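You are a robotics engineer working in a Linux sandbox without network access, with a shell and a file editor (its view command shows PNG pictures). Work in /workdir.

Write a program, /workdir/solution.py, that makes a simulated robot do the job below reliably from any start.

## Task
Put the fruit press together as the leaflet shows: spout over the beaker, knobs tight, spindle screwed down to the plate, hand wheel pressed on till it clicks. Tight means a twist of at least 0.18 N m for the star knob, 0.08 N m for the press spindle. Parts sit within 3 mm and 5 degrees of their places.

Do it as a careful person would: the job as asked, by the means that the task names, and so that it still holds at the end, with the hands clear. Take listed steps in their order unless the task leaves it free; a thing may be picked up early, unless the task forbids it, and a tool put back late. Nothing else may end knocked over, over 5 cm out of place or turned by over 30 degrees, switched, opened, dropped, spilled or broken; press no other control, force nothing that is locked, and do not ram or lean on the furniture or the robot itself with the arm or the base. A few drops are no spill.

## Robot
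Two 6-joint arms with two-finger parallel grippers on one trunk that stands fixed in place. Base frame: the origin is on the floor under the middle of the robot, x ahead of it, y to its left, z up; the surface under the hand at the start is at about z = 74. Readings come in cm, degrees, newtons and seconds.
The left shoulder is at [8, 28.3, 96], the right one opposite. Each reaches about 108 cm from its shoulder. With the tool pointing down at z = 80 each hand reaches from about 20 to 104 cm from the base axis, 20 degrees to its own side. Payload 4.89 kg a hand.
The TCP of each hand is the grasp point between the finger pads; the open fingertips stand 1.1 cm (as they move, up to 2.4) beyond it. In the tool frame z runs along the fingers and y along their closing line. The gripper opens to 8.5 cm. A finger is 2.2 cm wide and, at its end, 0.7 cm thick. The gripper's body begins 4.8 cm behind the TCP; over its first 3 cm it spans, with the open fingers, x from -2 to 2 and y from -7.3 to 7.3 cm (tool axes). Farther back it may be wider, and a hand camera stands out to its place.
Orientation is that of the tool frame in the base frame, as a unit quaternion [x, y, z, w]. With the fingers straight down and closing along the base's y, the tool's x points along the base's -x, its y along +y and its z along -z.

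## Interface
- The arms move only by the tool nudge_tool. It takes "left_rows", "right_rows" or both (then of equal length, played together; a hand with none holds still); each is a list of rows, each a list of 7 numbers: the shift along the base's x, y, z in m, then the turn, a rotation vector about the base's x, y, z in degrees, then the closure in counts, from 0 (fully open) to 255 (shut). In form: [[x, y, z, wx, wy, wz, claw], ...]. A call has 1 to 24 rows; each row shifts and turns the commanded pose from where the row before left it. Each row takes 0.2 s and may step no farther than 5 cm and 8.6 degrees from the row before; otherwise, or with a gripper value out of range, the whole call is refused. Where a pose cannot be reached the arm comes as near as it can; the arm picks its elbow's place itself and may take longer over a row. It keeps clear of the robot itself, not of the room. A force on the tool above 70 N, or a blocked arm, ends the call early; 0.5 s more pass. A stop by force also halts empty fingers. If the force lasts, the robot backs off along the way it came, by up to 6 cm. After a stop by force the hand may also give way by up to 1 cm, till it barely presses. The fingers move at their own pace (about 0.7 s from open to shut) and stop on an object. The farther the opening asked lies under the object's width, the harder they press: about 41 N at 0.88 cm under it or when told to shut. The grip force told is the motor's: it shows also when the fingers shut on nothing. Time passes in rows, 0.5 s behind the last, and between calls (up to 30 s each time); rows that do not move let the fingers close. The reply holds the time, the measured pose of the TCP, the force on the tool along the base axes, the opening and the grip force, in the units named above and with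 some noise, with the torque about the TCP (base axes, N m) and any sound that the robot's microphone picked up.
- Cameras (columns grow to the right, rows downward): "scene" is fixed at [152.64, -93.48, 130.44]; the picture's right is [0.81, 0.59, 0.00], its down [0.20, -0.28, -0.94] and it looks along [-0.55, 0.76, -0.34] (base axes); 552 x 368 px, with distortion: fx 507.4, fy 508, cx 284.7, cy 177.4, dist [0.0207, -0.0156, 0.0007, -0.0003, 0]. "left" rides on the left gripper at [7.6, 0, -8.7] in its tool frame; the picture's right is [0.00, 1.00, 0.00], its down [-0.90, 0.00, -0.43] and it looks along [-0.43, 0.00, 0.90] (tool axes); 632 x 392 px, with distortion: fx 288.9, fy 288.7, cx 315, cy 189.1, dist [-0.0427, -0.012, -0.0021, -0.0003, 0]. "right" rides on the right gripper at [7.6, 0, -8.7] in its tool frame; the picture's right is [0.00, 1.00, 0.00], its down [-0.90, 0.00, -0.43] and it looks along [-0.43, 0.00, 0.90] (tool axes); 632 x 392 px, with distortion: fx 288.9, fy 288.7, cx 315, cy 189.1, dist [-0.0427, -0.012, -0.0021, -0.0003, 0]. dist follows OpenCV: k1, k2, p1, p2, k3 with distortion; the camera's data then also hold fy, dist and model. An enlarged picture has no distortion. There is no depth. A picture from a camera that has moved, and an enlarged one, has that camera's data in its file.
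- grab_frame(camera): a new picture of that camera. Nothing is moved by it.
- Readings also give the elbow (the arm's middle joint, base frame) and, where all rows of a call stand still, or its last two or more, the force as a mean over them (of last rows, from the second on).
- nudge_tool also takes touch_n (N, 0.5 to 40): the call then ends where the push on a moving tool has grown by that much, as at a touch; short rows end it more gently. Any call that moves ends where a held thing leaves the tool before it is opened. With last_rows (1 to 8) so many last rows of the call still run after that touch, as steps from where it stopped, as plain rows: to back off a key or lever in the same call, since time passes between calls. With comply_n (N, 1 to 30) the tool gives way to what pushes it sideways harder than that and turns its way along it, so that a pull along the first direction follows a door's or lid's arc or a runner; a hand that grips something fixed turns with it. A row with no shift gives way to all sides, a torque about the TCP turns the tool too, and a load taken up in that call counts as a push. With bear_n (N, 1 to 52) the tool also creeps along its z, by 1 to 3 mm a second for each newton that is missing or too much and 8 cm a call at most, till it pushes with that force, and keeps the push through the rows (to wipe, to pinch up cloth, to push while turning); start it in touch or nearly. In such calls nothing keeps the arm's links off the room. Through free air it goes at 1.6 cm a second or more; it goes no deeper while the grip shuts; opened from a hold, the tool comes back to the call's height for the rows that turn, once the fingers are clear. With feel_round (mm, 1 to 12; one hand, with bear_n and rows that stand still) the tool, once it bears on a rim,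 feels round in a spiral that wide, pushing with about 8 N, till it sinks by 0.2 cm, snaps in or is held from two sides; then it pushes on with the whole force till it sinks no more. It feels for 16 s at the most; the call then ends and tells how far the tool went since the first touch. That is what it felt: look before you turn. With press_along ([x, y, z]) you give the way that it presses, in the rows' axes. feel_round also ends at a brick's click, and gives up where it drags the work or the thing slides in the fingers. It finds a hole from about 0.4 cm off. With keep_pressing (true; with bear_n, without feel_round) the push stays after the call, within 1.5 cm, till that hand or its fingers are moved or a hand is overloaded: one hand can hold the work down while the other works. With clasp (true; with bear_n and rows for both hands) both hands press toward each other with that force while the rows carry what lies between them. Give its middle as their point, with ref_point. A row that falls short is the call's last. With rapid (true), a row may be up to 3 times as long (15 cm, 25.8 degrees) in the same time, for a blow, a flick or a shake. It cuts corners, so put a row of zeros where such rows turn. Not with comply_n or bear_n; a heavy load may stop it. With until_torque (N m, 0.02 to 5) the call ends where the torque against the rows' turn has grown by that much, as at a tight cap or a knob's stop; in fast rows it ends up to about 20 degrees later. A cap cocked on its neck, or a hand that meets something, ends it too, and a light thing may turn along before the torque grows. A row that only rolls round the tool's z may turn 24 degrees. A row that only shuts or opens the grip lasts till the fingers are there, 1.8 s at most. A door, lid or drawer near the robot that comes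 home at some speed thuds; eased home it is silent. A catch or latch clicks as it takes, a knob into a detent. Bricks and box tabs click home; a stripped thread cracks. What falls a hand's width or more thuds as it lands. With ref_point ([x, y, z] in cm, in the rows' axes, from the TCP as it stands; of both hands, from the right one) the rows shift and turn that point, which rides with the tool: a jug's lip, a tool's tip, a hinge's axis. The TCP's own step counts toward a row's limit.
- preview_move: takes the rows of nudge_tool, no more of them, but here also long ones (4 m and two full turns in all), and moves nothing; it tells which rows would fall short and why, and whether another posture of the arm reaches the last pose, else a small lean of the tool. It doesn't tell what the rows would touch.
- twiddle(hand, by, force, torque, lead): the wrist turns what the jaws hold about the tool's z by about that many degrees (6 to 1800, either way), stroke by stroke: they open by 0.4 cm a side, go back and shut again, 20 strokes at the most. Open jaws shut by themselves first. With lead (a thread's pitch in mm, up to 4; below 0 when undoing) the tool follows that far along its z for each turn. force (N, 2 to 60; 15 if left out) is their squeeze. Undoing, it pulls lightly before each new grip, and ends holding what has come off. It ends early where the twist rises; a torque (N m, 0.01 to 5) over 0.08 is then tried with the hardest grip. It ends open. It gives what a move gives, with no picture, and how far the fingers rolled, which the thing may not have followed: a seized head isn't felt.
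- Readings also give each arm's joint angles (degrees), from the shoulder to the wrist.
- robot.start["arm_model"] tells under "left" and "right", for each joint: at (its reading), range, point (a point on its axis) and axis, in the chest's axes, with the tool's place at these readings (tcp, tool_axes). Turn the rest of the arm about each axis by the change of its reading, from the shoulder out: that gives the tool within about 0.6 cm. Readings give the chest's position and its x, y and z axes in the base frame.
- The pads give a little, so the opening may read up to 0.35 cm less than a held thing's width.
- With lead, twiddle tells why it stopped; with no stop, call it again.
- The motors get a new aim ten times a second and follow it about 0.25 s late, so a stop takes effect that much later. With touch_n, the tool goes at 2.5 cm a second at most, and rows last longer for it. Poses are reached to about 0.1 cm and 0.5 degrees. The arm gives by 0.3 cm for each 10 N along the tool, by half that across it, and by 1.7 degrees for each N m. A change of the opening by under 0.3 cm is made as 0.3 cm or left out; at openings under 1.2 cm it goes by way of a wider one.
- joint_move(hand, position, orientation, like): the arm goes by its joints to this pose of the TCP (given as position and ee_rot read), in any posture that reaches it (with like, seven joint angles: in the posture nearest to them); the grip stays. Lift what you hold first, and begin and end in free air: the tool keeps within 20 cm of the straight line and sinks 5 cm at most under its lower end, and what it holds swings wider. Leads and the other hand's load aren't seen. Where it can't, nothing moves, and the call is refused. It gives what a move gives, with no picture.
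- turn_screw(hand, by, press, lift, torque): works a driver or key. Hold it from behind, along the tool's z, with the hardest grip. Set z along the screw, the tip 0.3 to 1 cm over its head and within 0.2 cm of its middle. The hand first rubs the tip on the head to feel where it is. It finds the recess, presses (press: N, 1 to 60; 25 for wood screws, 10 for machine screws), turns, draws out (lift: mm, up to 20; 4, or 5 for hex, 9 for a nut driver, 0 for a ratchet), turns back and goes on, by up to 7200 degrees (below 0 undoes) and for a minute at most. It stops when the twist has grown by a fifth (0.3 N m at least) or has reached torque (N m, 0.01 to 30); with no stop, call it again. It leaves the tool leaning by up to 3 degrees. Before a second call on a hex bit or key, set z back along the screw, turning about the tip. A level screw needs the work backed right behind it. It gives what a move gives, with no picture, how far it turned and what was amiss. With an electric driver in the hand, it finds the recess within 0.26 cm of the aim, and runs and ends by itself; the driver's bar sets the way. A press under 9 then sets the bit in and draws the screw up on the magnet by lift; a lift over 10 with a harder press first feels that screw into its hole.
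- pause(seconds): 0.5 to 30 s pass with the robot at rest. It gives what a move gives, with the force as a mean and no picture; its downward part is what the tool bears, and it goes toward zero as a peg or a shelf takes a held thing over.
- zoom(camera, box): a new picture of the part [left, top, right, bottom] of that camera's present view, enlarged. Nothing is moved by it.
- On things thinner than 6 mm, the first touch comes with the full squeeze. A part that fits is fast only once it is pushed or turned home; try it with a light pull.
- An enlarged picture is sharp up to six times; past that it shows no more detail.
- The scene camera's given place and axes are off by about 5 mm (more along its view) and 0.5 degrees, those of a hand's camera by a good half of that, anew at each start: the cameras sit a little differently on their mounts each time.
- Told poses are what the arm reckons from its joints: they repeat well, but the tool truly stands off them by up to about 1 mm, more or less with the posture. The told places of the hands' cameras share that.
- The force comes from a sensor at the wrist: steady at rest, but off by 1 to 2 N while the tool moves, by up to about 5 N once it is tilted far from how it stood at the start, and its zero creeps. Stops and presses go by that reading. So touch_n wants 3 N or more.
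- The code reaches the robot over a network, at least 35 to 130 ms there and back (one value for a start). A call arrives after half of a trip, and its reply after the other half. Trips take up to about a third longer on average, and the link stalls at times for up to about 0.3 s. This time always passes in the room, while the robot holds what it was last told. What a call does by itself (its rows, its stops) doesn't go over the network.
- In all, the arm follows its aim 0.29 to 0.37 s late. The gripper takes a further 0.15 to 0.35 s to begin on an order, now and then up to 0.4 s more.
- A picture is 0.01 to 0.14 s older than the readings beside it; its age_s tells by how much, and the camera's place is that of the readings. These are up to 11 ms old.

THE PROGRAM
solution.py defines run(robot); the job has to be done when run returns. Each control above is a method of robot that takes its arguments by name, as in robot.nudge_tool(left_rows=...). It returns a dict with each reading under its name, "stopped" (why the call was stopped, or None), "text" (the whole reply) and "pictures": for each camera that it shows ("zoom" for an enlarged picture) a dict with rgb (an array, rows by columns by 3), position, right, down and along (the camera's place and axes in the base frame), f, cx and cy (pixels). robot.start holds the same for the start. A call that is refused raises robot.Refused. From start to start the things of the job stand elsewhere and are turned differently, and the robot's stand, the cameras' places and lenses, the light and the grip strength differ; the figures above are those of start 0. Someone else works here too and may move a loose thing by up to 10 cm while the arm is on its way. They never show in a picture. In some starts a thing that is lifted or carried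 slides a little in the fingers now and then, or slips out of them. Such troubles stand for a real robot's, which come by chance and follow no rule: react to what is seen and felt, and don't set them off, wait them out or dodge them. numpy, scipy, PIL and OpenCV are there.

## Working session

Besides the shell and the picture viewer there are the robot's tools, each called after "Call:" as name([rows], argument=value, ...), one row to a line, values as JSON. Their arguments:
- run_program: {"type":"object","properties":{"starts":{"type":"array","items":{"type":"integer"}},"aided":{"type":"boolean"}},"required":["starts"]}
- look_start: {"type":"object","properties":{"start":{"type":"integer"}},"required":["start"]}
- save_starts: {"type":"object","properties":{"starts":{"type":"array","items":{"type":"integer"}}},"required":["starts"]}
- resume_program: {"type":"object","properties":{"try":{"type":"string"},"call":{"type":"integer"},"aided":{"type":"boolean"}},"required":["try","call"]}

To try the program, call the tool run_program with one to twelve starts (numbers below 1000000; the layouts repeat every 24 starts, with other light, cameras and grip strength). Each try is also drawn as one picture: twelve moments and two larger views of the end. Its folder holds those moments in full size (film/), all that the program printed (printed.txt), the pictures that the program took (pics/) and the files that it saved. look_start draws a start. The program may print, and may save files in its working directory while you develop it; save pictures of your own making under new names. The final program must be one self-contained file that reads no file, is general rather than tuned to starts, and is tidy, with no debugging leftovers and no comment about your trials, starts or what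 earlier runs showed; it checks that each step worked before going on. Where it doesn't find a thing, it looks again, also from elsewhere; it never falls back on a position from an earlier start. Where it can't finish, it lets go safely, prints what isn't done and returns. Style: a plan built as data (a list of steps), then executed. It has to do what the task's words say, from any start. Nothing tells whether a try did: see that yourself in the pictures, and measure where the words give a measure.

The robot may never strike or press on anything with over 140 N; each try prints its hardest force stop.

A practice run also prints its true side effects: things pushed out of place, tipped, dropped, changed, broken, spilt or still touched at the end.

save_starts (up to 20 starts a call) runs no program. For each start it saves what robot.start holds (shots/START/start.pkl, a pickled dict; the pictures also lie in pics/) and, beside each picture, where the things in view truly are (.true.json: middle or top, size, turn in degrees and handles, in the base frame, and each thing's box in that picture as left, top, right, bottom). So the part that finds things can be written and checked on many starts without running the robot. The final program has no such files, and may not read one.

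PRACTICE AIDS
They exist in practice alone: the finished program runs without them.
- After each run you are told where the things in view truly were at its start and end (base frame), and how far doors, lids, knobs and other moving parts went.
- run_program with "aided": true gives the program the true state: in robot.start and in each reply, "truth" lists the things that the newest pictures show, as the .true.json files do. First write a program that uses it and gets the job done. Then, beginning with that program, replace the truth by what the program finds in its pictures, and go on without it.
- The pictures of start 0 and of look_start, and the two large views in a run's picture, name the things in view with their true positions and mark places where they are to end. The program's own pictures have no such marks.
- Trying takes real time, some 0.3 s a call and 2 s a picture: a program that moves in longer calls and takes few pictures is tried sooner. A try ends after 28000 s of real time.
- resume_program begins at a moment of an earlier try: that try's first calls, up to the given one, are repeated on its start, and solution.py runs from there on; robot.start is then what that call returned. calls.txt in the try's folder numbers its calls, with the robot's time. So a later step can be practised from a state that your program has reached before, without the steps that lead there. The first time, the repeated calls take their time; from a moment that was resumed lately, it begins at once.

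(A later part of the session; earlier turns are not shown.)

```bash
cd /workdir; wc -l src/* exp/* tmp/*.py; cat src/00_head.py src/10_geometry.py src/20_parts.py
```

```text
   13 src/00_head.py
  199 src/10_geometry.py
  136 src/20_parts.py
  168 src/30_vision.py
  185 src/35_search.py
   81 src/40_arm.py
  142 src/45_hand.py
   87 exp/base.py
   76 exp/collect.py
   63 tmp/bundle.py
   10 tmp/cal.py
   21 tmp/col.py
   57 tmp/dev.py
   61 tmp/dims.py
   19 tmp/fing.py
   17 tmp/kin.py
   20 tmp/leaf.py
   20 tmp/meas0.py
   13 tmp/meas1.py
   24 tmp/meas2.py
   27 tmp/meas3.py
   14 tmp/mont.py
   21 tmp/ov.py
   32 tmp/sett.py
   11 tmp/show.py
   16 tmp/spot.py
   11 tmp/tr.py
 1544 total
"""Puts the fruit press together in the leaflet's order.

Lengths are in cm, angles in degrees and forces in N. A pose is a 4 x 4 matrix.
"""
import itertools
from dataclasses import dataclass, field

import cv2
import numpy as np
from scipy import ndimage
from scipy.spatial.distance import cdist
from scipy.spatial.transform import Rotation

# ---------------------------------------------------------------- geometry

X, Y, Z = np.eye(3)
inv = np.linalg.inv
norm = np.linalg.norm


def unit(v):
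    return v / np.maximum(norm(v, axis=-1, keepdims=True), 1e-9)


def shift(x, y, z):
    pose = np.eye(4)
    pose[:3, 3] = x, y, z
    return pose


def turn(axis, degrees=1.0):
    """The pose that turns by the rotation vector axis * degrees."""
    pose = np.eye(4)
    pose[:3, :3] = cv2.Rodrigues(np.radians(degrees) * np.asarray(axis, float))[0]
    return pose


def place_of(pose):
    return pose[:3, 3]


def put_at(pose, point):
    return shift(*(point - place_of(pose))) @ pose


def apply(pose, points):
    return points @ pose[:3, :3].T + pose[:3, 3]


def rotation_of(pose):
    return Rotation.from_matrix(pose[:3, :3]).as_rotvec(degrees=True)


def yaw_of(pose):
    return np.degrees(np.arctan2(pose[1, 0], pose[0, 0]))


def angle_between(a, b):
    return np.degrees(np.arctan2(norm(np.cross(a, b)), a @ b))


def tilt_of(pose):
    return angle_between(pose[:3, 2], Z)


def wrap(degrees, period=360.0):
    return (degrees + period / 2) % period - period / 2


def difference(start, end):
    """The shift and the rotation vector, in base axes, from one pose to another."""
    return place_of(end) - place_of(start), rotation_of(end @ inv(start))


def slab(start, step, low, high):
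    """Where the rays start + t * step enter and leave the range low..high."""
    step = np.where(np.abs(step) < 1e-9, 1e-9, step)
    a, b = (low - start) / step, (high - start) / step
    return np.minimum(a, b), np.maximum(a, b)


class Tube:
    """An upright cylinder, hollow if it has a bore."""

    def __init__(self, radius, low, high, bore=0.0, at=(0.0, 0.0)):
        self.radius, self.low, self.high, self.bore = radius, low, high, bore
        self.at = np.array(at)
        self.extent = np.hypot(norm(at) + radius, max(-low, high))

    def distance(self, points):
        r = np.hypot(points[:, 0] - self.at[0], points[:, 1] - self.at[1])
        side = np.maximum(r - self.radius, self.bore - r) if self.bore else r - self.radius
        end = np.maximum(points[:, 2] - self.high, self.low - points[:, 2])
        return np.where((side > 0) & (end > 0), np.hypot(side, end), np.maximum(side, end))

    def blocks(self, points, rays):
        near, far = slab(points[:, 2], rays[:, 2], self.low, self.high)
        p, d = points[:, :2] - self.at, rays[:, :2]
        a, b = (d * d).sum(1) + 1e-12, (p * d).sum(1)
        root = np.sqrt(np.maximum(b * b - a * ((p * p).sum(1) - self.radius ** 2), 0))
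        near = np.maximum(np.maximum(near, 0), (-b - root) / a)
        far = np.minimum(np.minimum(far, 1), (-b + root) / a)
        widest = np.maximum(norm(p + near[:, None] * d, axis=1), norm(p + far[:, None] * d, axis=1))
        return (near < far) & (widest >= self.bore)


class Box:
    """A box along the axes, given by its range on each of them."""

    def __init__(self, x, y, z):
        self.low, self.high = np.sort(np.array([x, y, z], float)).T
        self.extent = norm(np.maximum(-self.low, self.high))

    def distance(self, points):
        outside = np.maximum(points - self.high, self.low - points)
        return norm(np.maximum(outside, 0), axis=1) + np.minimum(outside.max(1), 0)

    def blocks(self, points, rays):
        near, far = slab(points, rays, self.low, self.high)
        return np.maximum(near.max(1), 0) < np.minimum(far.min(1), 1)


class Balls:
    """Several balls."""

    def __init__(self, centres, radii):
        self.centres, self.radii = centres, radii
        self.extent = (norm(centres, axis=1) + radii).max()

    def distance(self, points):
        return (cdist(points, self.centres) - self.radii).min(1)

    def blocks(self, points, rays):
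        toward = self.centres - points[:, None]
        along = np.clip((toward * rays[:, None]).sum(2) / (rays * rays).sum(1)[:, None], 0, 1)
        return (norm(toward - along[..., None] * rays[:, None], axis=2) < self.radii).any(1)


def circle(radius, at=(0.0, 0.0), lobes=0, depth=0.0, hole=False):
    """Points and outward normals of a circle, which may be scalloped into lobes."""
    count = 12 * int(np.clip(np.ceil(radius * 1.5), 2, 8)) + 6 * lobes
    angle = (np.arange(count) + 0.5) * 2 * np.pi / count
    r = radius - depth * (1 - np.cos(lobes * angle)) / 2
    slope = depth * lobes * np.sin(lobes * angle) / 2
    out = np.stack([np.cos(angle), np.sin(angle)], 1)
    normals = unit(r[:, None] * out + slope[:, None] * out[:, ::-1] * [-1, 1])
    return at + r[:, None] * out, -normals if hole else normals


def polygon(corners, step=0.5, spare=0.2):
    """Points and outward normals of an anticlockwise polygon, sparing its corners."""
    corners = np.array(corners, float)
    points, normals = [], []
    for a, b in zip(corners, np.roll(corners, -1, 0)):
        length, way = norm(b - a), unit(b - a)
        for s in np.linspace(spare, length - spare, max(4, int(length / step))):
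            points.append(a + s * way)
            normals.append([way[1], -way[0]])
    return np.array(points), np.array(normals)


def rectangle(x, y, **spacing):
    return polygon([(x[0], y[0]), (x[1], y[0]), (x[1], y[1]), (x[0], y[1])], **spacing)


class Wall:
    """An outline drawn up from low to high, whose edges are sought in pictures.

    With a colour only its silhouette counts, as the place where that colour ends.
    """

    def __init__(self, outline, low, high, colour=None, fillet=0.0, use="top bottom sides"):
        points, normals = outline
        self.normals = np.c_[normals, np.zeros(len(normals))]
        self.points = np.c_[points, np.zeros(len(points))]
        self.low, self.high, self.colour, self.fillet, self.use = low, high, colour, fillet, use

    def edges(self, eye):
        """Yields edge points as seen from eye, and the outward directions across them."""
        for name, height, up in ("top", self.high, Z), ("bottom", self.low, -Z):
            if name in self.use:
                core = self.points + height * Z - self.fillet * (self.normals + up)
                sight = unit(eye - core)
                across = unit(np.cross(np.cross(self.normals, Z), sight))
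                across *= np.sign((across * (self.normals + up)).sum(1) + 1e-9)[:, None]
                side, end = (sight * self.normals).sum(1) > 0, sight @ up > 0
                shown = side ^ end if self.colour else side | end
                yield (core + self.fillet * across)[shown], across[shown]
        if "sides" in self.use:
            facing = ((eye - self.points) * self.normals).sum(1)
            count = int(np.clip((self.high - self.low) / 0.2, 4, 16))
            heights = np.linspace(self.low + self.fillet, self.high - self.fillet, count + 2)[1:-1]
            for i in np.flatnonzero(facing * np.roll(facing, 1) < 0):
                share = facing[i] / (facing[i] - facing[i - 1])
                point = self.points[i] + share * (self.points[i - 1] - self.points[i])
                across = unit(np.cross(Z, eye - point))
                across *= np.sign(across @ (self.normals[i] + self.normals[i - 1]))
                yield point + heights[:, None] * Z, np.tile(across, (count, 1))


class Line:
    """A straight stretch of a silhouette that is always seen from the same side."""

    def __init__(self, start, end, outward, colour):
        self.points, self.way = np.linspace(start, end, 6), np.subtract(end, start)
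        self.outward, self.colour = np.array(outward), colour

    def edges(self, eye):
        across = unit(np.cross(self.way, eye - self.points))
        yield self.points, across * np.sign(across @ self.outward)[:, None]


# ---------------------------------------------------------------- the parts

@dataclass
class Shape:
    """Solids that take up room, walls that show as edges, and (shape, pose) members."""

    solids: list = ()
    walls: list = ()
    members: list = ()

    @property
    def extent(self):
        return max([solid.extent for solid in self.solids]
                   + [shape.extent + norm(place_of(pose)) for shape, pose in self.members])

    @property
    def corners(self):
        return np.concatenate([wall.points + height * Z for wall in self.walls for height in (wall.low, wall.high)])

    def distance(self, points):
        return np.min([solid.distance(points) for solid in self.solids]
                      + [shape.distance(apply(inv(pose), points)) for shape, pose in self.members], axis=0)

    def blocks(self, points, eye):
        blocked = np.zeros(len(points), bool)
        for solid in self.solids:
            blocked |= solid.blocks(points, eye - points)
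        for shape, pose in self.members:
            back = inv(pose)
            blocked |= shape.blocks(apply(back, points), apply(back, eye))
        return blocked

    def edges(self, eye):
        for wall in self.walls:
            for points, across in wall.edges(eye):
                yield points, across, np.full(len(points), wall)
        for shape, pose in self.members:
            for points, across, walls in shape.edges(apply(inv(pose), eye)):
                yield apply(pose, points), across @ pose[:3, :3].T, walls


def fingertip(gap):
    """How far the fingertips stand beyond the TCP at an opening."""
    return np.sqrt(5.75 ** 2 - (gap / 2 - 0.55) ** 2) - 3.3


TABLE = 74.0
BOARD = 0.8
POST_X = 8.5
RING_Y = -10.0
POSTS = [(-POST_X, 0.0), (POST_X, 0.0)]
LUGS = list(itertools.product((-4.2, 4.2), repeat=2))
HOLDER = (0.0, -4.0)
LEAFLET_FACE = shift(0, -9.6, 0.5) @ turn(X, 62.8)
FOOT_CORNERS = [(10.5, -4), (10.5, 4), (4, 7), (-4, 7), (-10.5, 4), (-10.5, -4), (-3.5, -13.6), (3.5, -13.6)]

SHAPES = {
    "foot": Shape(
        [Box((-10.5, 10.5), (-4, 4), (0, 1.0)), Tube(7, 0, 1.0), Tube(7, 0, 1.0, at=(0, -6.5)),
         Tube(4.25, 0, 4.0), Tube(4.25, 0, 4.7, bore=3.8)]
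        + [Tube(r, 0, top, at=at) for at in POSTS for r, top in ((1.15, 1.7), (0.78, 14.0), (0.38, 16.4))],
        [Wall(polygon(FOOT_CORNERS, 0.7, 1.0), 0, 1.0, "red", 0.1),
         Wall(circle(4.28), 1.8, 4.7, use="top"), Wall(circle(3.78, hole=True), 4.0, 4.7, use="top"),
         Wall(circle(2.74, (0, RING_Y), hole=True), 1.0, 1.25, use="top")]
        + [Wall(circle(1.2, at), 1.0, 1.7, "steel") for at in POSTS]
        + [Wall(circle(0.8, at), 2.2, 14.0, use="top sides") for at in POSTS]
        + [Wall(circle(0.39, at), 14.1, 16.3, use="sides") for at in POSTS]),
    "beaker": Shape(
        [Tube(2.5, 0, 3.4, bore=2.35), Tube(2.5, 0, 0.2)],
        [Wall(circle(2.5), 0, 3.4), Wall(circle(2.35, hole=True), 0.2, 3.4, use="top")]),
    "pan": Shape(
        [Tube(3.5, 0, 0.6), Tube(6.5, 0.6, 1.0), Tube(6.5, 0.6, 2.7, bore=6.35), Box((-0.85, 0.85), (-9.7, -6.4), (0.9, 1.9))]
        + [Tube(0.45, 1.0, 2.0, at=at) for at in LUGS],
        [Wall(circle(6.55), 0.7, 2.7), Wall(circle(6.3, hole=True), 1.1, 2.7, use="top"),
         Wall(rectangle((-0.9, 0.9), (-9.8, -6.5), step=0.3), 0.9, 1.9, use="top")]),
    "basket": Shape(
        [Tube(5.15, 0, 7.0, bore=4.7), Tube(5.15, 0, 4.8)],
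        [Wall(circle(5.27), 0, 7.0, use="top bottom"), Wall(circle(4.7, hole=True), 4.8, 7.0, use="top"),
         Wall(circle(5.4), 1.0, 1.8, use="top bottom"), Wall(circle(5.4), 5.3, 6.1, use="top bottom")]),
    "plate": Shape(
        [Tube(4.55, 0, 1.0), Tube(1.9, 0, 1.2), Tube(1.3, 0, 3.2)],
        [Wall(circle(4.55), 0, 1.0, "wood", 0.1), Wall(circle(1.9), 1.0, 1.2, "steel", use="top bottom"),
         Wall(circle(1.3), 1.2, 3.2, fillet=0.1, use="top sides")]),
    "beam": Shape(
        [Box((-10, 10), (-1.5, 1.5), (0, 1.4))],
        [Wall(rectangle((-10, 10), (-1.5, 1.5), step=0.35), 0, 1.4, "red", use="top bottom"),
         Wall(circle(0.72, hole=True), 0, 1.4, use="top")]
        + [Wall(circle(0.45, at, hole=True), 0, 1.4, use="top") for at in POSTS]),
    "knob": Shape(
        [Tube(0.85, 0, 0.8), Tube(1.55, 0.85, 2.05)],
        [Wall(circle(1.75, lobes=6, depth=0.27), 0.8, 2.1, "dark", 0.2), Wall(circle(0.85), 0, 0.8, "dark", use="bottom sides")]),
    "spindle": Shape(
        [Tube(0.65, 0, 5.7), Tube(1.45, 5.7, 6.9), Tube(0.5, 6.9, 8.1)],
        [Wall(circle(0.68), 0, 5.7, fillet=0.1, use="bottom sides"), Wall(circle(1.48), 5.7, 6.9, "brass"),
         Wall(circle(0.5), 6.9, 8.1, fillet=0.1, use="top sides")]),
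    "wheel": Shape(
        [Tube(1.3, 0, 2.8), Tube(3.82, 0.38, 1.02, bore=3.18)],
        [Wall(circle(3.95), 0.25, 1.15, "dark", 0.45, "top bottom"), Wall(circle(3.05, hole=True), 0.25, 1.15, "dark", 0.45, "top bottom"),
         Wall(circle(1.3), 1.0, 2.8, fillet=0.1, use="top sides")]),
    "wide board": Shape(
        [Box((-11, 11), (-15.5, 15.5), (0, BOARD)), Tube(1.6, 0, 3.2, bore=0.8, at=HOLDER)]
        + [Box((x - 0.4, x + 0.4), (10.8, 14.8), (0, 1.6)) for x in (-4.5, 4.5)],
        [Wall(rectangle((-11, 11), (-15.5, 15.5), step=1.0), 0, BOARD, "blue", use="top bottom"),
         Wall(circle(1.6, HOLDER), BOARD, 3.2, "wood", 0.1), Wall(circle(0.82, HOLDER, hole=True), BOARD, 3.2, use="top")]),
    "narrow board": Shape(
        [Box((-7.5, 7.5), (-15.5, 15.5), (0, BOARD))],
        [Wall(rectangle((-7.5, 7.5), (-15.5, 15.5), step=1.0), 0, BOARD, "blue", use="top bottom")]),
    "leaflet": Shape(
        [Box((-21, 21), (0, 10), (0, 18))], members=[(Shape([Box((-21.5, 21.5), (0, 30), (-1, 0.5))]), LEAFLET_FACE)]),
}


@dataclass
class Kind:
    """A kind of thing: its shape, and how it may lie."""

    shape: Shape
    middle: float = 0.0
    leanings: tuple = (0, 10)
    yaws: tuple = (0,)
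    perch: float = BOARD


KINDS = {
    "foot": Kind(SHAPES["foot"], leanings=(0, 10, (-6, -3, 0, 3, 6)), perch=0),
    "wide board": Kind(SHAPES["wide board"], leanings=(0, 10, (-2, 0, 2)), perch=0),
    "narrow board": Kind(SHAPES["narrow board"], leanings=(0, 10, (-2, 0, 2)), perch=0),
    "beaker": Kind(SHAPES["beaker"], 2.8, (180, 15)),
    "pan": Kind(SHAPES["pan"], 2.5, (18, 6), range(0, 360, 3)),
    "basket": Kind(SHAPES["basket"], 6.5, (18, 6)),
    "plate": Kind(SHAPES["plate"], 1.0, (180, 12)),
    "beam": Kind(SHAPES["beam"], 1.4, (15, 5, (-4, -2, 0, 2, 4)), perch=2 * BOARD),
    "knob": Kind(SHAPES["knob"], 1.3, (180, 18), (0, 15, 30, 45)),
    "spindle": Kind(SHAPES["spindle"], 6.3, (108, 9)),
    "wheel": Kind(SHAPES["wheel"], 0.8, (180, 12)),
}
```

```bash
cd /workdir; cat src/30_vision.py src/35_search.py
```

```text
# ---------------------------------------------------------------- fitting shapes to pictures

def contrast(a, b):
    return (a - b) / (a + b + 12)


TINTS = {
    "red": lambda r, g, b: 1.5 * contrast(r, g),
    "wood": lambda r, g, b: contrast(r, b),
    "brass": lambda r, g, b: contrast(g, b),
    "steel": lambda r, g, b: contrast(b, r),
    "blue": lambda r, g, b: contrast(b, r),
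    "dark": lambda r, g, b: -0.7 * np.log(np.maximum(r, b) + 12),
}


class View:
    """An undistorted picture, the pose of its camera and the (shape, pose) pairs that hide things in it."""

    def __init__(self, picture, mount=np.eye(4), screens=()):
        self.rgb = cv2.GaussianBlur(picture["rgb"].astype(np.float32), (0, 0), 0.8)
        self.f, self.centre = picture["f"], np.array([picture["cx"], picture["cy"]])
        self.size = np.array(self.rgb.shape[1::-1])
        axes = np.array([picture["right"], picture["down"], picture["along"]]).T
        self.told = shift(*picture["position"]) @ turn(Rotation.from_matrix(axes).as_rotvec(degrees=True))
        self.pose = self.told @ mount
        self.screens = list(screens)

    def project(self, points):
        """Pixels and depths of points."""
        local = (points - place_of(self.pose)) @ self.pose[:3, :3]
        depth = np.maximum(local[..., 2], 1e-3)
        return self.centre + self.f * local[..., :2] / depth[..., None], depth

    def frame(self, point, radius):
        """The box in the picture round a ball."""
        pixel, depth = self.project(point)
        half = self.f * radius / depth
        pixel = np.clip(pixel, 20, self.size - 20)
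        return np.r_[np.maximum(pixel - half, 0), np.minimum(pixel + half, self.size)]

    def shows(self, pixels, margin=3):
        return ((pixels >= margin) & (pixels < self.size - margin)).all(-1)

    def sample(self, pixels):
        pixels = pixels.astype(np.float32)
        return cv2.remap(self.rgb, pixels[..., 0], pixels[..., 1], cv2.INTER_LINEAR, borderMode=cv2.BORDER_REPLICATE)

    def hidden(self, points, screens=()):
        return Shape(members=[*self.screens, *screens]).blocks(points, place_of(self.pose))

    def open_pixels(self, screens):
        """Which pixels look down to the table past all screens."""
        pixels = np.stack(np.meshgrid(*(np.arange(2, size, 4) for size in self.size)), -1)
        rays = np.dstack([(pixels - self.centre) / self.f, np.ones(pixels.shape[:2])]) @ self.pose[:3, :3].T
        points = place_of(self.pose) + rays * (TABLE + 0.5 - self.pose[2, 3]) / np.minimum(rays[..., 2:], -0.05)
        hidden = self.hidden(points.reshape(-1, 3), screens).reshape(pixels.shape[:2])
        return cv2.resize(ndimage.binary_dilation(hidden).astype(np.uint8), self.size, interpolation=cv2.INTER_NEAREST) == 0


class Trace:
    """The visible edge points of a posed shape, each paired with an edge in the picture within reach."""

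    def __init__(self, view, shape, pose, reach, screens=()):
        eye = apply(inv(pose), place_of(view.pose))
        points, across, walls = (np.concatenate(column) for column in zip(*shape.edges(eye)))
        pixels, depth = view.project(apply(pose, points))
        beside = apply(pose, points + 0.05 * across + 0.1 * unit(eye - points))
        shown = view.shows(pixels) & (depth > 3) & ~view.hidden(beside, [(shape, pose), *screens])
        self.view, self.points, self.walls = view, points[shown], walls[shown]
        self.normals = unit(view.project(beside[shown])[0] - pixels[shown])
        self.scale = depth[shown] / view.f
        self.targets, self.strength = pixels[shown], np.zeros(shown.sum())
        if reach and shown.any():
            self.search(reach)

    def search(self, reach):
        span = np.maximum(reach / self.scale, 2.5)[:, None]
        steps = np.arange(-int(np.median(span)) - 3, int(np.median(span)) + 4)
        profile = self.view.sample(self.targets[:, None] + steps[:, None] * self.normals[:, None])
        slope = norm(np.gradient(np.log(profile + 25), axis=1), axis=2)
        for wall in set(self.walls):
            if wall.colour:
                own = self.walls == wall
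                slope[own] = -np.gradient(TINTS[wall.colour](*np.moveaxis(profile[own], 2, 0)), axis=1)
        before, middle, after = slope[:, :-2], slope[:, 1:-1], slope[:, 2:]
        peak = np.where((middle >= before) & (middle > after) & (middle > 0.012), middle, 0)
        strength = peak / (peak + 0.03)
        best = np.arange(len(peak)), np.argmax(strength * np.exp(-(steps[1:-1] / span) ** 2), axis=1)
        bend = np.minimum(before[best] - 2 * middle[best] + after[best], -1e-6)
        offset = steps[1:-1][best[1]] + np.clip((before[best] - after[best]) / (2 * bend), -0.5, 0.5)
        self.targets = self.targets + offset[:, None] * self.normals
        self.strength = strength[best]

    def errors(self, pose):
        """How far, in cm, each point lies from its edge if the shape has this pose."""
        pixels, _ = self.view.project(apply(pose, self.points))
        return ((pixels - self.targets) * self.normals).sum(1) * self.scale

    def hits(self, pose):
        near = np.exp(-(self.errors(pose) / np.maximum(0.06, 1.2 * self.scale)) ** 2)
        return near * np.minimum(1, 2 * self.strength)


def robust_step(errors, strength, width, count, prior=None):
    """One Gauss-Newton step for errors(step), with far outliers left out and prior(step) as a weak pull."""
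    def linearise(function):
        base = function(np.zeros(count))
        return np.stack([function(1e-3 * e) - base for e in np.eye(count)], 1) / 1e-3, base

    slopes, base = linearise(errors)
    weight = np.sqrt(strength) / (1 + (base / width) ** 2) / (3 * width)
    slopes, base = slopes * weight[:, None], base * weight
    if prior:
        more_slopes, more = linearise(prior)
        slopes, base = np.r_[slopes, more_slopes], np.r_[base, more]
    return -np.linalg.solve(slopes.T @ slopes + 1e-3 * np.eye(count), slopes.T @ base)


def stepped(pose, step):
    """The pose shifted by step[:3] and turned on the spot by the rotation vector step[3:]."""
    return put_at(turn(step[3:]) @ pose, place_of(pose) + step[:3])


def fit(sightings, guess, spread=(1, 1, 1, 20, 20, 20), reaches=(0.8, 0.6, 0.4, 0.3, 0.2, 0.12, 0.08, 0.08), screens=()):
    """The pose that lays the shape's edges on the pictures' edges, and the share of them that are met.

    spread tells how far the guess may be off, along and about the base axes.
    """
    pose = guess
    for reach in reaches:
        traces = [Trace(view, shape, pose, reach, screens) for view, shape in sightings]
        strength = np.concatenate([trace.strength for trace in traces])
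        if len(strength) < 12:
            return pose, 0.0
        for _ in range(2):
            def errors(step):
                moved = stepped(pose, step)
                return np.concatenate([trace.errors(moved) for trace in traces])

            off = np.concatenate(difference(guess, pose))
            pose = stepped(pose, robust_step(errors, strength, reach / 2, 6, lambda step: (off + step) / spread))
    return pose, float(np.concatenate([trace.hits(pose) for trace in traces]).mean())




def calibrate(views, shape, pose):
    """How the camera truly sits on its mount, and the pose of a shape on the table, from several views of it."""
    mount = np.eye(4)
    for reach in 1.6, 1.2, 0.9, 0.7, 0.5, 0.35, 0.25, 0.18, 0.12, 0.12:
        traces = [Trace(view, shape, pose, reach) for view in views]

        def errors(step):
            for view in views:
                view.pose = view.told @ stepped(mount, step[:6])
            return np.concatenate([trace.errors(stepped(pose, step[6:])) for trace in traces])

        def prior(step):
            moved = stepped(pose, step[6:])
            return np.r_[np.concatenate(difference(np.eye(4), stepped(mount, step[:6]))) / 0.4,
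                         (moved[2, 3] - TABLE) / 0.03, moved[2, :2] / 0.001]

        for _ in range(2):
            step = robust_step(errors, np.concatenate([trace.strength for trace in traces]), reach / 2, 12, prior)
            errors(step)
            mount, pose = stepped(mount, step[:6]), stepped(pose, step[6:])
    return mount, pose, float(np.concatenate([trace.hits(pose) for trace in traces]).mean())

# ---------------------------------------------------------------- finding things

# Middle and half width of log(red / green), log(green / blue) and log(brightness), against the table's white.
COLOURS = {
    "red": ((0.95, 0.04, -0.4), (0.68, 0.25, 1.3)),
    "wood": ((0.32, 0.42, -0.2), (0.17, 0.22, 0.6)),
    "brass": ((0.24, 1.2, -0.5), (0.22, 0.55, 1.0)),
    "blue": ((-0.32, -0.32, -0.4), (0.2, 0.22, 0.8)),
    "dark": ((0.0, 0.0, -1.7), (0.2, 0.22, 0.85)),
    "grey": ((0.0, 0.0, -0.6), (0.08, 0.1, 0.42)),
    "pale": ((0.0, 0.0, 0.0), (0.14, 0.22, 0.85)),
}


def ring(radius, height, count=12, at=(0.0, 0.0)):
    angle = np.arange(count) * 2 * np.pi / count
    return np.c_[at[0] + radius * np.cos(angle), at[1] + radius * np.sin(angle), np.full(count, height)]


def beside(outline, distance, height):
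    points, normals = outline
    return np.c_[points + distance * normals, np.full(len(points), height)]


def patch(colour, outline, height, margin):
    return [(colour, beside(outline, -margin, height)), ("not " + colour, beside(outline, margin, height))]


def printed(*places):
    return apply(LEAFLET_FACE, np.c_[np.array(places), np.zeros(len(places))])


# By what a thing is picked out: the turns to try, and groups of points with the colour that each has.
MARKS = {
    "leaflet": (range(0, 360, 4), [
        ("red", printed((-14.8, 20.1), (-5, 19.8), (-2, 23.8), (5.5, 20), (15.5, 19.8), (-4, 10.6), (6, 10.6),
                        (16, 10.6), (-17, 1), (-2, 1.5), (10, 5.3), (15.5, 5.3))),
        ("pale", printed(*itertools.product((-8.7, 1.2, 8.8, 18.6), (13, 22)), (-7.5, 3), (3, 3), (7, 3), (18.5, 3)))]),
    "foot": (range(0, 360, 4), patch("red", polygon(FOOT_CORNERS, 3, 0.7), 1.0, 0.7)
             + [("not red", np.array([(x, y, 1.5) for x, y in POSTS]))]),
    "wide board": (range(0, 360, 3), patch("blue", rectangle((-11, 11), (-15.5, 15.5), step=3, spare=1), 0.5, 0.8)
                   + [("wood", ring(1.2, 3, 8, HOLDER))]),
    "narrow board": (range(0, 180, 3), patch("blue", rectangle((-7.5, 7.5), (-15.5, 15.5), step=3, spare=1), 0.5, 0.8)),
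    "beam": (range(0, 180, 3), patch("red", rectangle((-10, 10), (-1.5, 1.5), step=2, spare=0.9), 2.6, 0.9)),
    "beaker": ([0], [("edge", ring(2.45, 3.8, 24)), ("pale", ring(2.0, 3.8)), ("grey", ring(1.2, 3.8))]),
    "pan": ([0], [("edge", ring(6.45, 3.4, 36)), ("pale", ring(4, 2)), ("not edge", ring(3, 2))]),
    "basket": ([0], [("wood", ring(5, 7.7, 24)), ("edge", ring(2.2, 5.5)), ("not wood", ring(7.5, 4))]),
    "plate": ([0], [("wood", ring(3.7, 1.6, 16)), ("not wood", ring(5.4, 1.6, 16)), ("not wood", ring(0.7, 3.8))]),
    "wheel": ([0], [("dark", ring(3.5, 1.4, 24)), ("dark", ring(0.7, 2.6)), ("not dark", ring(4.9, 1.4))]),
    "knob": ([0], [("dark", ring(0.8, 2)), ("not dark", ring(2.7, 2)), ("not dark", ring(3.6, 1.4))]),
    "spindle": ([0], [("brass", ring(0.5, 2.3))]),
    "standing spindle": ([0], [("brass", ring(1.0, 7.4))]),
}


def colours_in(view):
    """How well each pixel matches each of COLOURS, and last whether it lies on an edge."""
    light = np.log(view.rgb + 4)
    features = np.dstack([light[..., 0] - light[..., 1], light[..., 1] - light[..., 2], light.max(2)])
    some = features[::4, ::4].reshape(-1, 3)
    white = np.array([0.07, 0.13, np.percentile(some[:, 2], 85)])
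    plain = some[(np.abs(some - white) < (0.15, 0.12, 0.4)).all(1)]
    if len(plain) > 200:
        white[:2] = np.median(plain[:, :2], axis=0)
    layers = [1 / (1 + (((features - white - middle) / width) ** 2).sum(2) ** 4) for middle, width in COLOURS.values()]
    slope = np.hypot(*np.gradient(np.log(view.rgb + 25), axis=(0, 1))).max(2)
    return np.dstack(layers + [slope ** 2 / (slope ** 2 + 0.025 ** 2)]).astype(np.float32)


class Chart:
    """The colours over a square of the table, pooled from several views."""

    CELL = 0.4

    def __init__(self, views, centre, half, screens=()):
        steps = np.arange(-half, half, self.CELL)
        self.cells = np.stack(np.meshgrid(centre[0] + steps, centre[1] + steps, TABLE, indexing="ij"), -1)[:, :, 0]
        self.views = [(view, colours_in(view), view.open_pixels(screens)) for view in views]
        self.layers = {}

    def layer(self, height):
        if height not in self.layers:
            total, count = 0.0, 0.15
            for view, colours, open_pixels in self.views:
                pixels, _ = view.project(self.cells + height * Z)
                column, row = np.clip(np.round(pixels), 0, view.size - 1).astype(int).transpose(2, 0, 1)
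                seen = (view.shows(pixels) & open_pixels[row, column])[..., None]
                total, count = total + seen * colours[row, column], count + seen
            self.layers[height] = dict(zip([*COLOURS, "edge"], np.moveaxis(total / count, 2, 0).astype(np.float32)))
        return self.layers[height]

    def match(self, colour, points):
        """For each cell, the share of points round it that have the colour."""
        size, total = len(self.cells), 0.0
        for x, y, z in points:
            move = np.float32([[1, 0, -y / self.CELL], [0, 1, -x / self.CELL]])
            total = total + cv2.warpAffine(self.layer(round(z, 1))[colour.split()[-1]], move, (size, size))
        return 1 - total / len(points) if colour.startswith("not") else total / len(points)

    def spots(self, name, count):
        """The likeliest (pose, score) pairs of a thing, the best first."""
        yaws, groups = MARKS[name]
        scores = np.array([np.prod([self.match(colour, apply(turn(Z, yaw), points)) for colour, points in groups], axis=0)
                           for yaw in yaws])
        best, found = scores.max(0), []
        for _ in range(count):
            cell = np.unravel_index(best.argmax(), best.shape)
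            found.append((shift(*self.cells[cell]) @ turn(Z, yaws[scores[:, *cell].argmax()]), float(best[cell])))
            best[norm(self.cells - self.cells[cell], axis=2) < 3] = 0
        return found


class EdgeMap:
    """How near each pixel round a place lies to an edge of each of sixteen directions."""

    DIRECTIONS = np.exp(2j * np.pi * np.arange(16) / 16).astype(np.complex64)

    def __init__(self, view, point):
        self.view, self.layers = view, {}
        self.scale = min(1.0, 9 * view.project(point)[1] / view.f)
        self.rgb = cv2.resize(view.rgb, None, fx=self.scale, fy=self.scale, interpolation=cv2.INTER_AREA)

    def layer(self, colour):
        if colour not in self.layers:
            shade = TINTS[colour](*np.moveaxis(self.rgb, 2, 0))[..., None] if colour else np.log(self.rgb + 25)
            down, right = np.gradient(shade, axis=(0, 1))
            slopes = -(right + 1j * down)
            slope = np.take_along_axis(slopes, np.abs(slopes).argmax(2)[..., None], 2)
            agreement = (slope * self.DIRECTIONS.conj()).real / (np.abs(slope) + 1e-6)
            agreement = np.maximum(agreement, 0) if colour else np.abs(agreement)
            strength = agreement ** 8 * np.abs(slope) ** 2 / (np.abs(slope) ** 2 + 0.03 ** 2)
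            self.layers[colour] = cv2.blur(cv2.dilate(strength.astype(np.float32), np.ones((3, 3))), (3, 3))
        return self.layers[colour]

    def scores(self, shape, pose, offsets, screens):
        """For each offset of the pose, how many edge points find an edge; and how many there are."""
        trace = Trace(self.view, shape, pose, 0, screens)
        every = slice(None, None, len(trace.points) // 70 + 1)
        pixels, _ = self.view.project(apply(pose, trace.points[every]) + offsets[:, None])
        column, row = np.clip(pixels * self.scale + self.scale / 2, 0, np.array(self.rgb.shape[1::-1]) - 1).astype(int).T
        way = np.round(np.arctan2(*trace.normals[every].T[::-1]) * 8 / np.pi).astype(int)[:, None]
        colours = np.array([wall.colour or "" for wall in trace.walls[every]])
        total = np.zeros(len(offsets))
        for colour in set(colours):
            own = colours == colour
            total += self.layer(colour)[row[own], column[own], way[own]].sum(0)
        return total, len(colours)


def leanings(most, step, yaws=(0,)):
    """Turns that lean an upright thing in all directions, by up to most degrees."""
    for tilt in np.arange(0, most + 1, step):
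        count = max(1, round(360 * np.sin(np.radians(tilt)) / step))
        for bearing, yaw in itertools.product(np.arange(count) * 360 / count, yaws):
            yield turn(Z, bearing) @ turn(Y, tilt) @ turn(Z, yaw - bearing)


def ranked(maps, shape, poses, offsets, screens):
    """The poses, each at the best of the offsets, in the order of how well they meet edges."""
    found = []
    for pose in poses:
        totals, counts = zip(*(edges.scores(shape, pose, offsets, screens) for edges in maps))
        scores = sum(totals) / (sum(counts) + 5)
        found.append((scores.max(), shift(*offsets[scores.argmax()]) @ pose))
    return [pose for _, pose in sorted(found, key=lambda pair: -pair[0])]


def height_over_table(shape, pose):
    return apply(pose, shape.corners)[:, 2].min() - TABLE


def settle(views, kind, spot, screens=()):
    """The pose of a thing that rests near a spot, however it lies, and how well its edges are met."""
    shape = kind.shape
    maps = [EdgeMap(view, place_of(spot)) for view in views]
    aside = np.arange(-1.5, 1.6, 0.3)
    offsets = np.array(list(itertools.product(aside, aside, np.arange(0, kind.perch + 0.1, 0.4))))
    poses = [spot @ lean @ shift(0, 0, -kind.middle) for lean in leanings(*kind.leanings)]
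    poses = [shift(0, 0, -height_over_table(shape, pose)) @ pose for pose in poses]
    found = []
    for pose in ranked(maps, shape, poses, offsets, screens)[:8]:
        pose = ranked(maps, shape, [pose @ turn(Z, yaw) for yaw in kind.yaws], np.zeros((1, 3)), screens)[0]
        found.append(fit([(view, shape) for view in views], pose, reaches=(0.4, 0.3, 0.2, 0.15, 0.1, 0.08), screens=screens))
    return max(found, key=lambda pair: pair[1])
```

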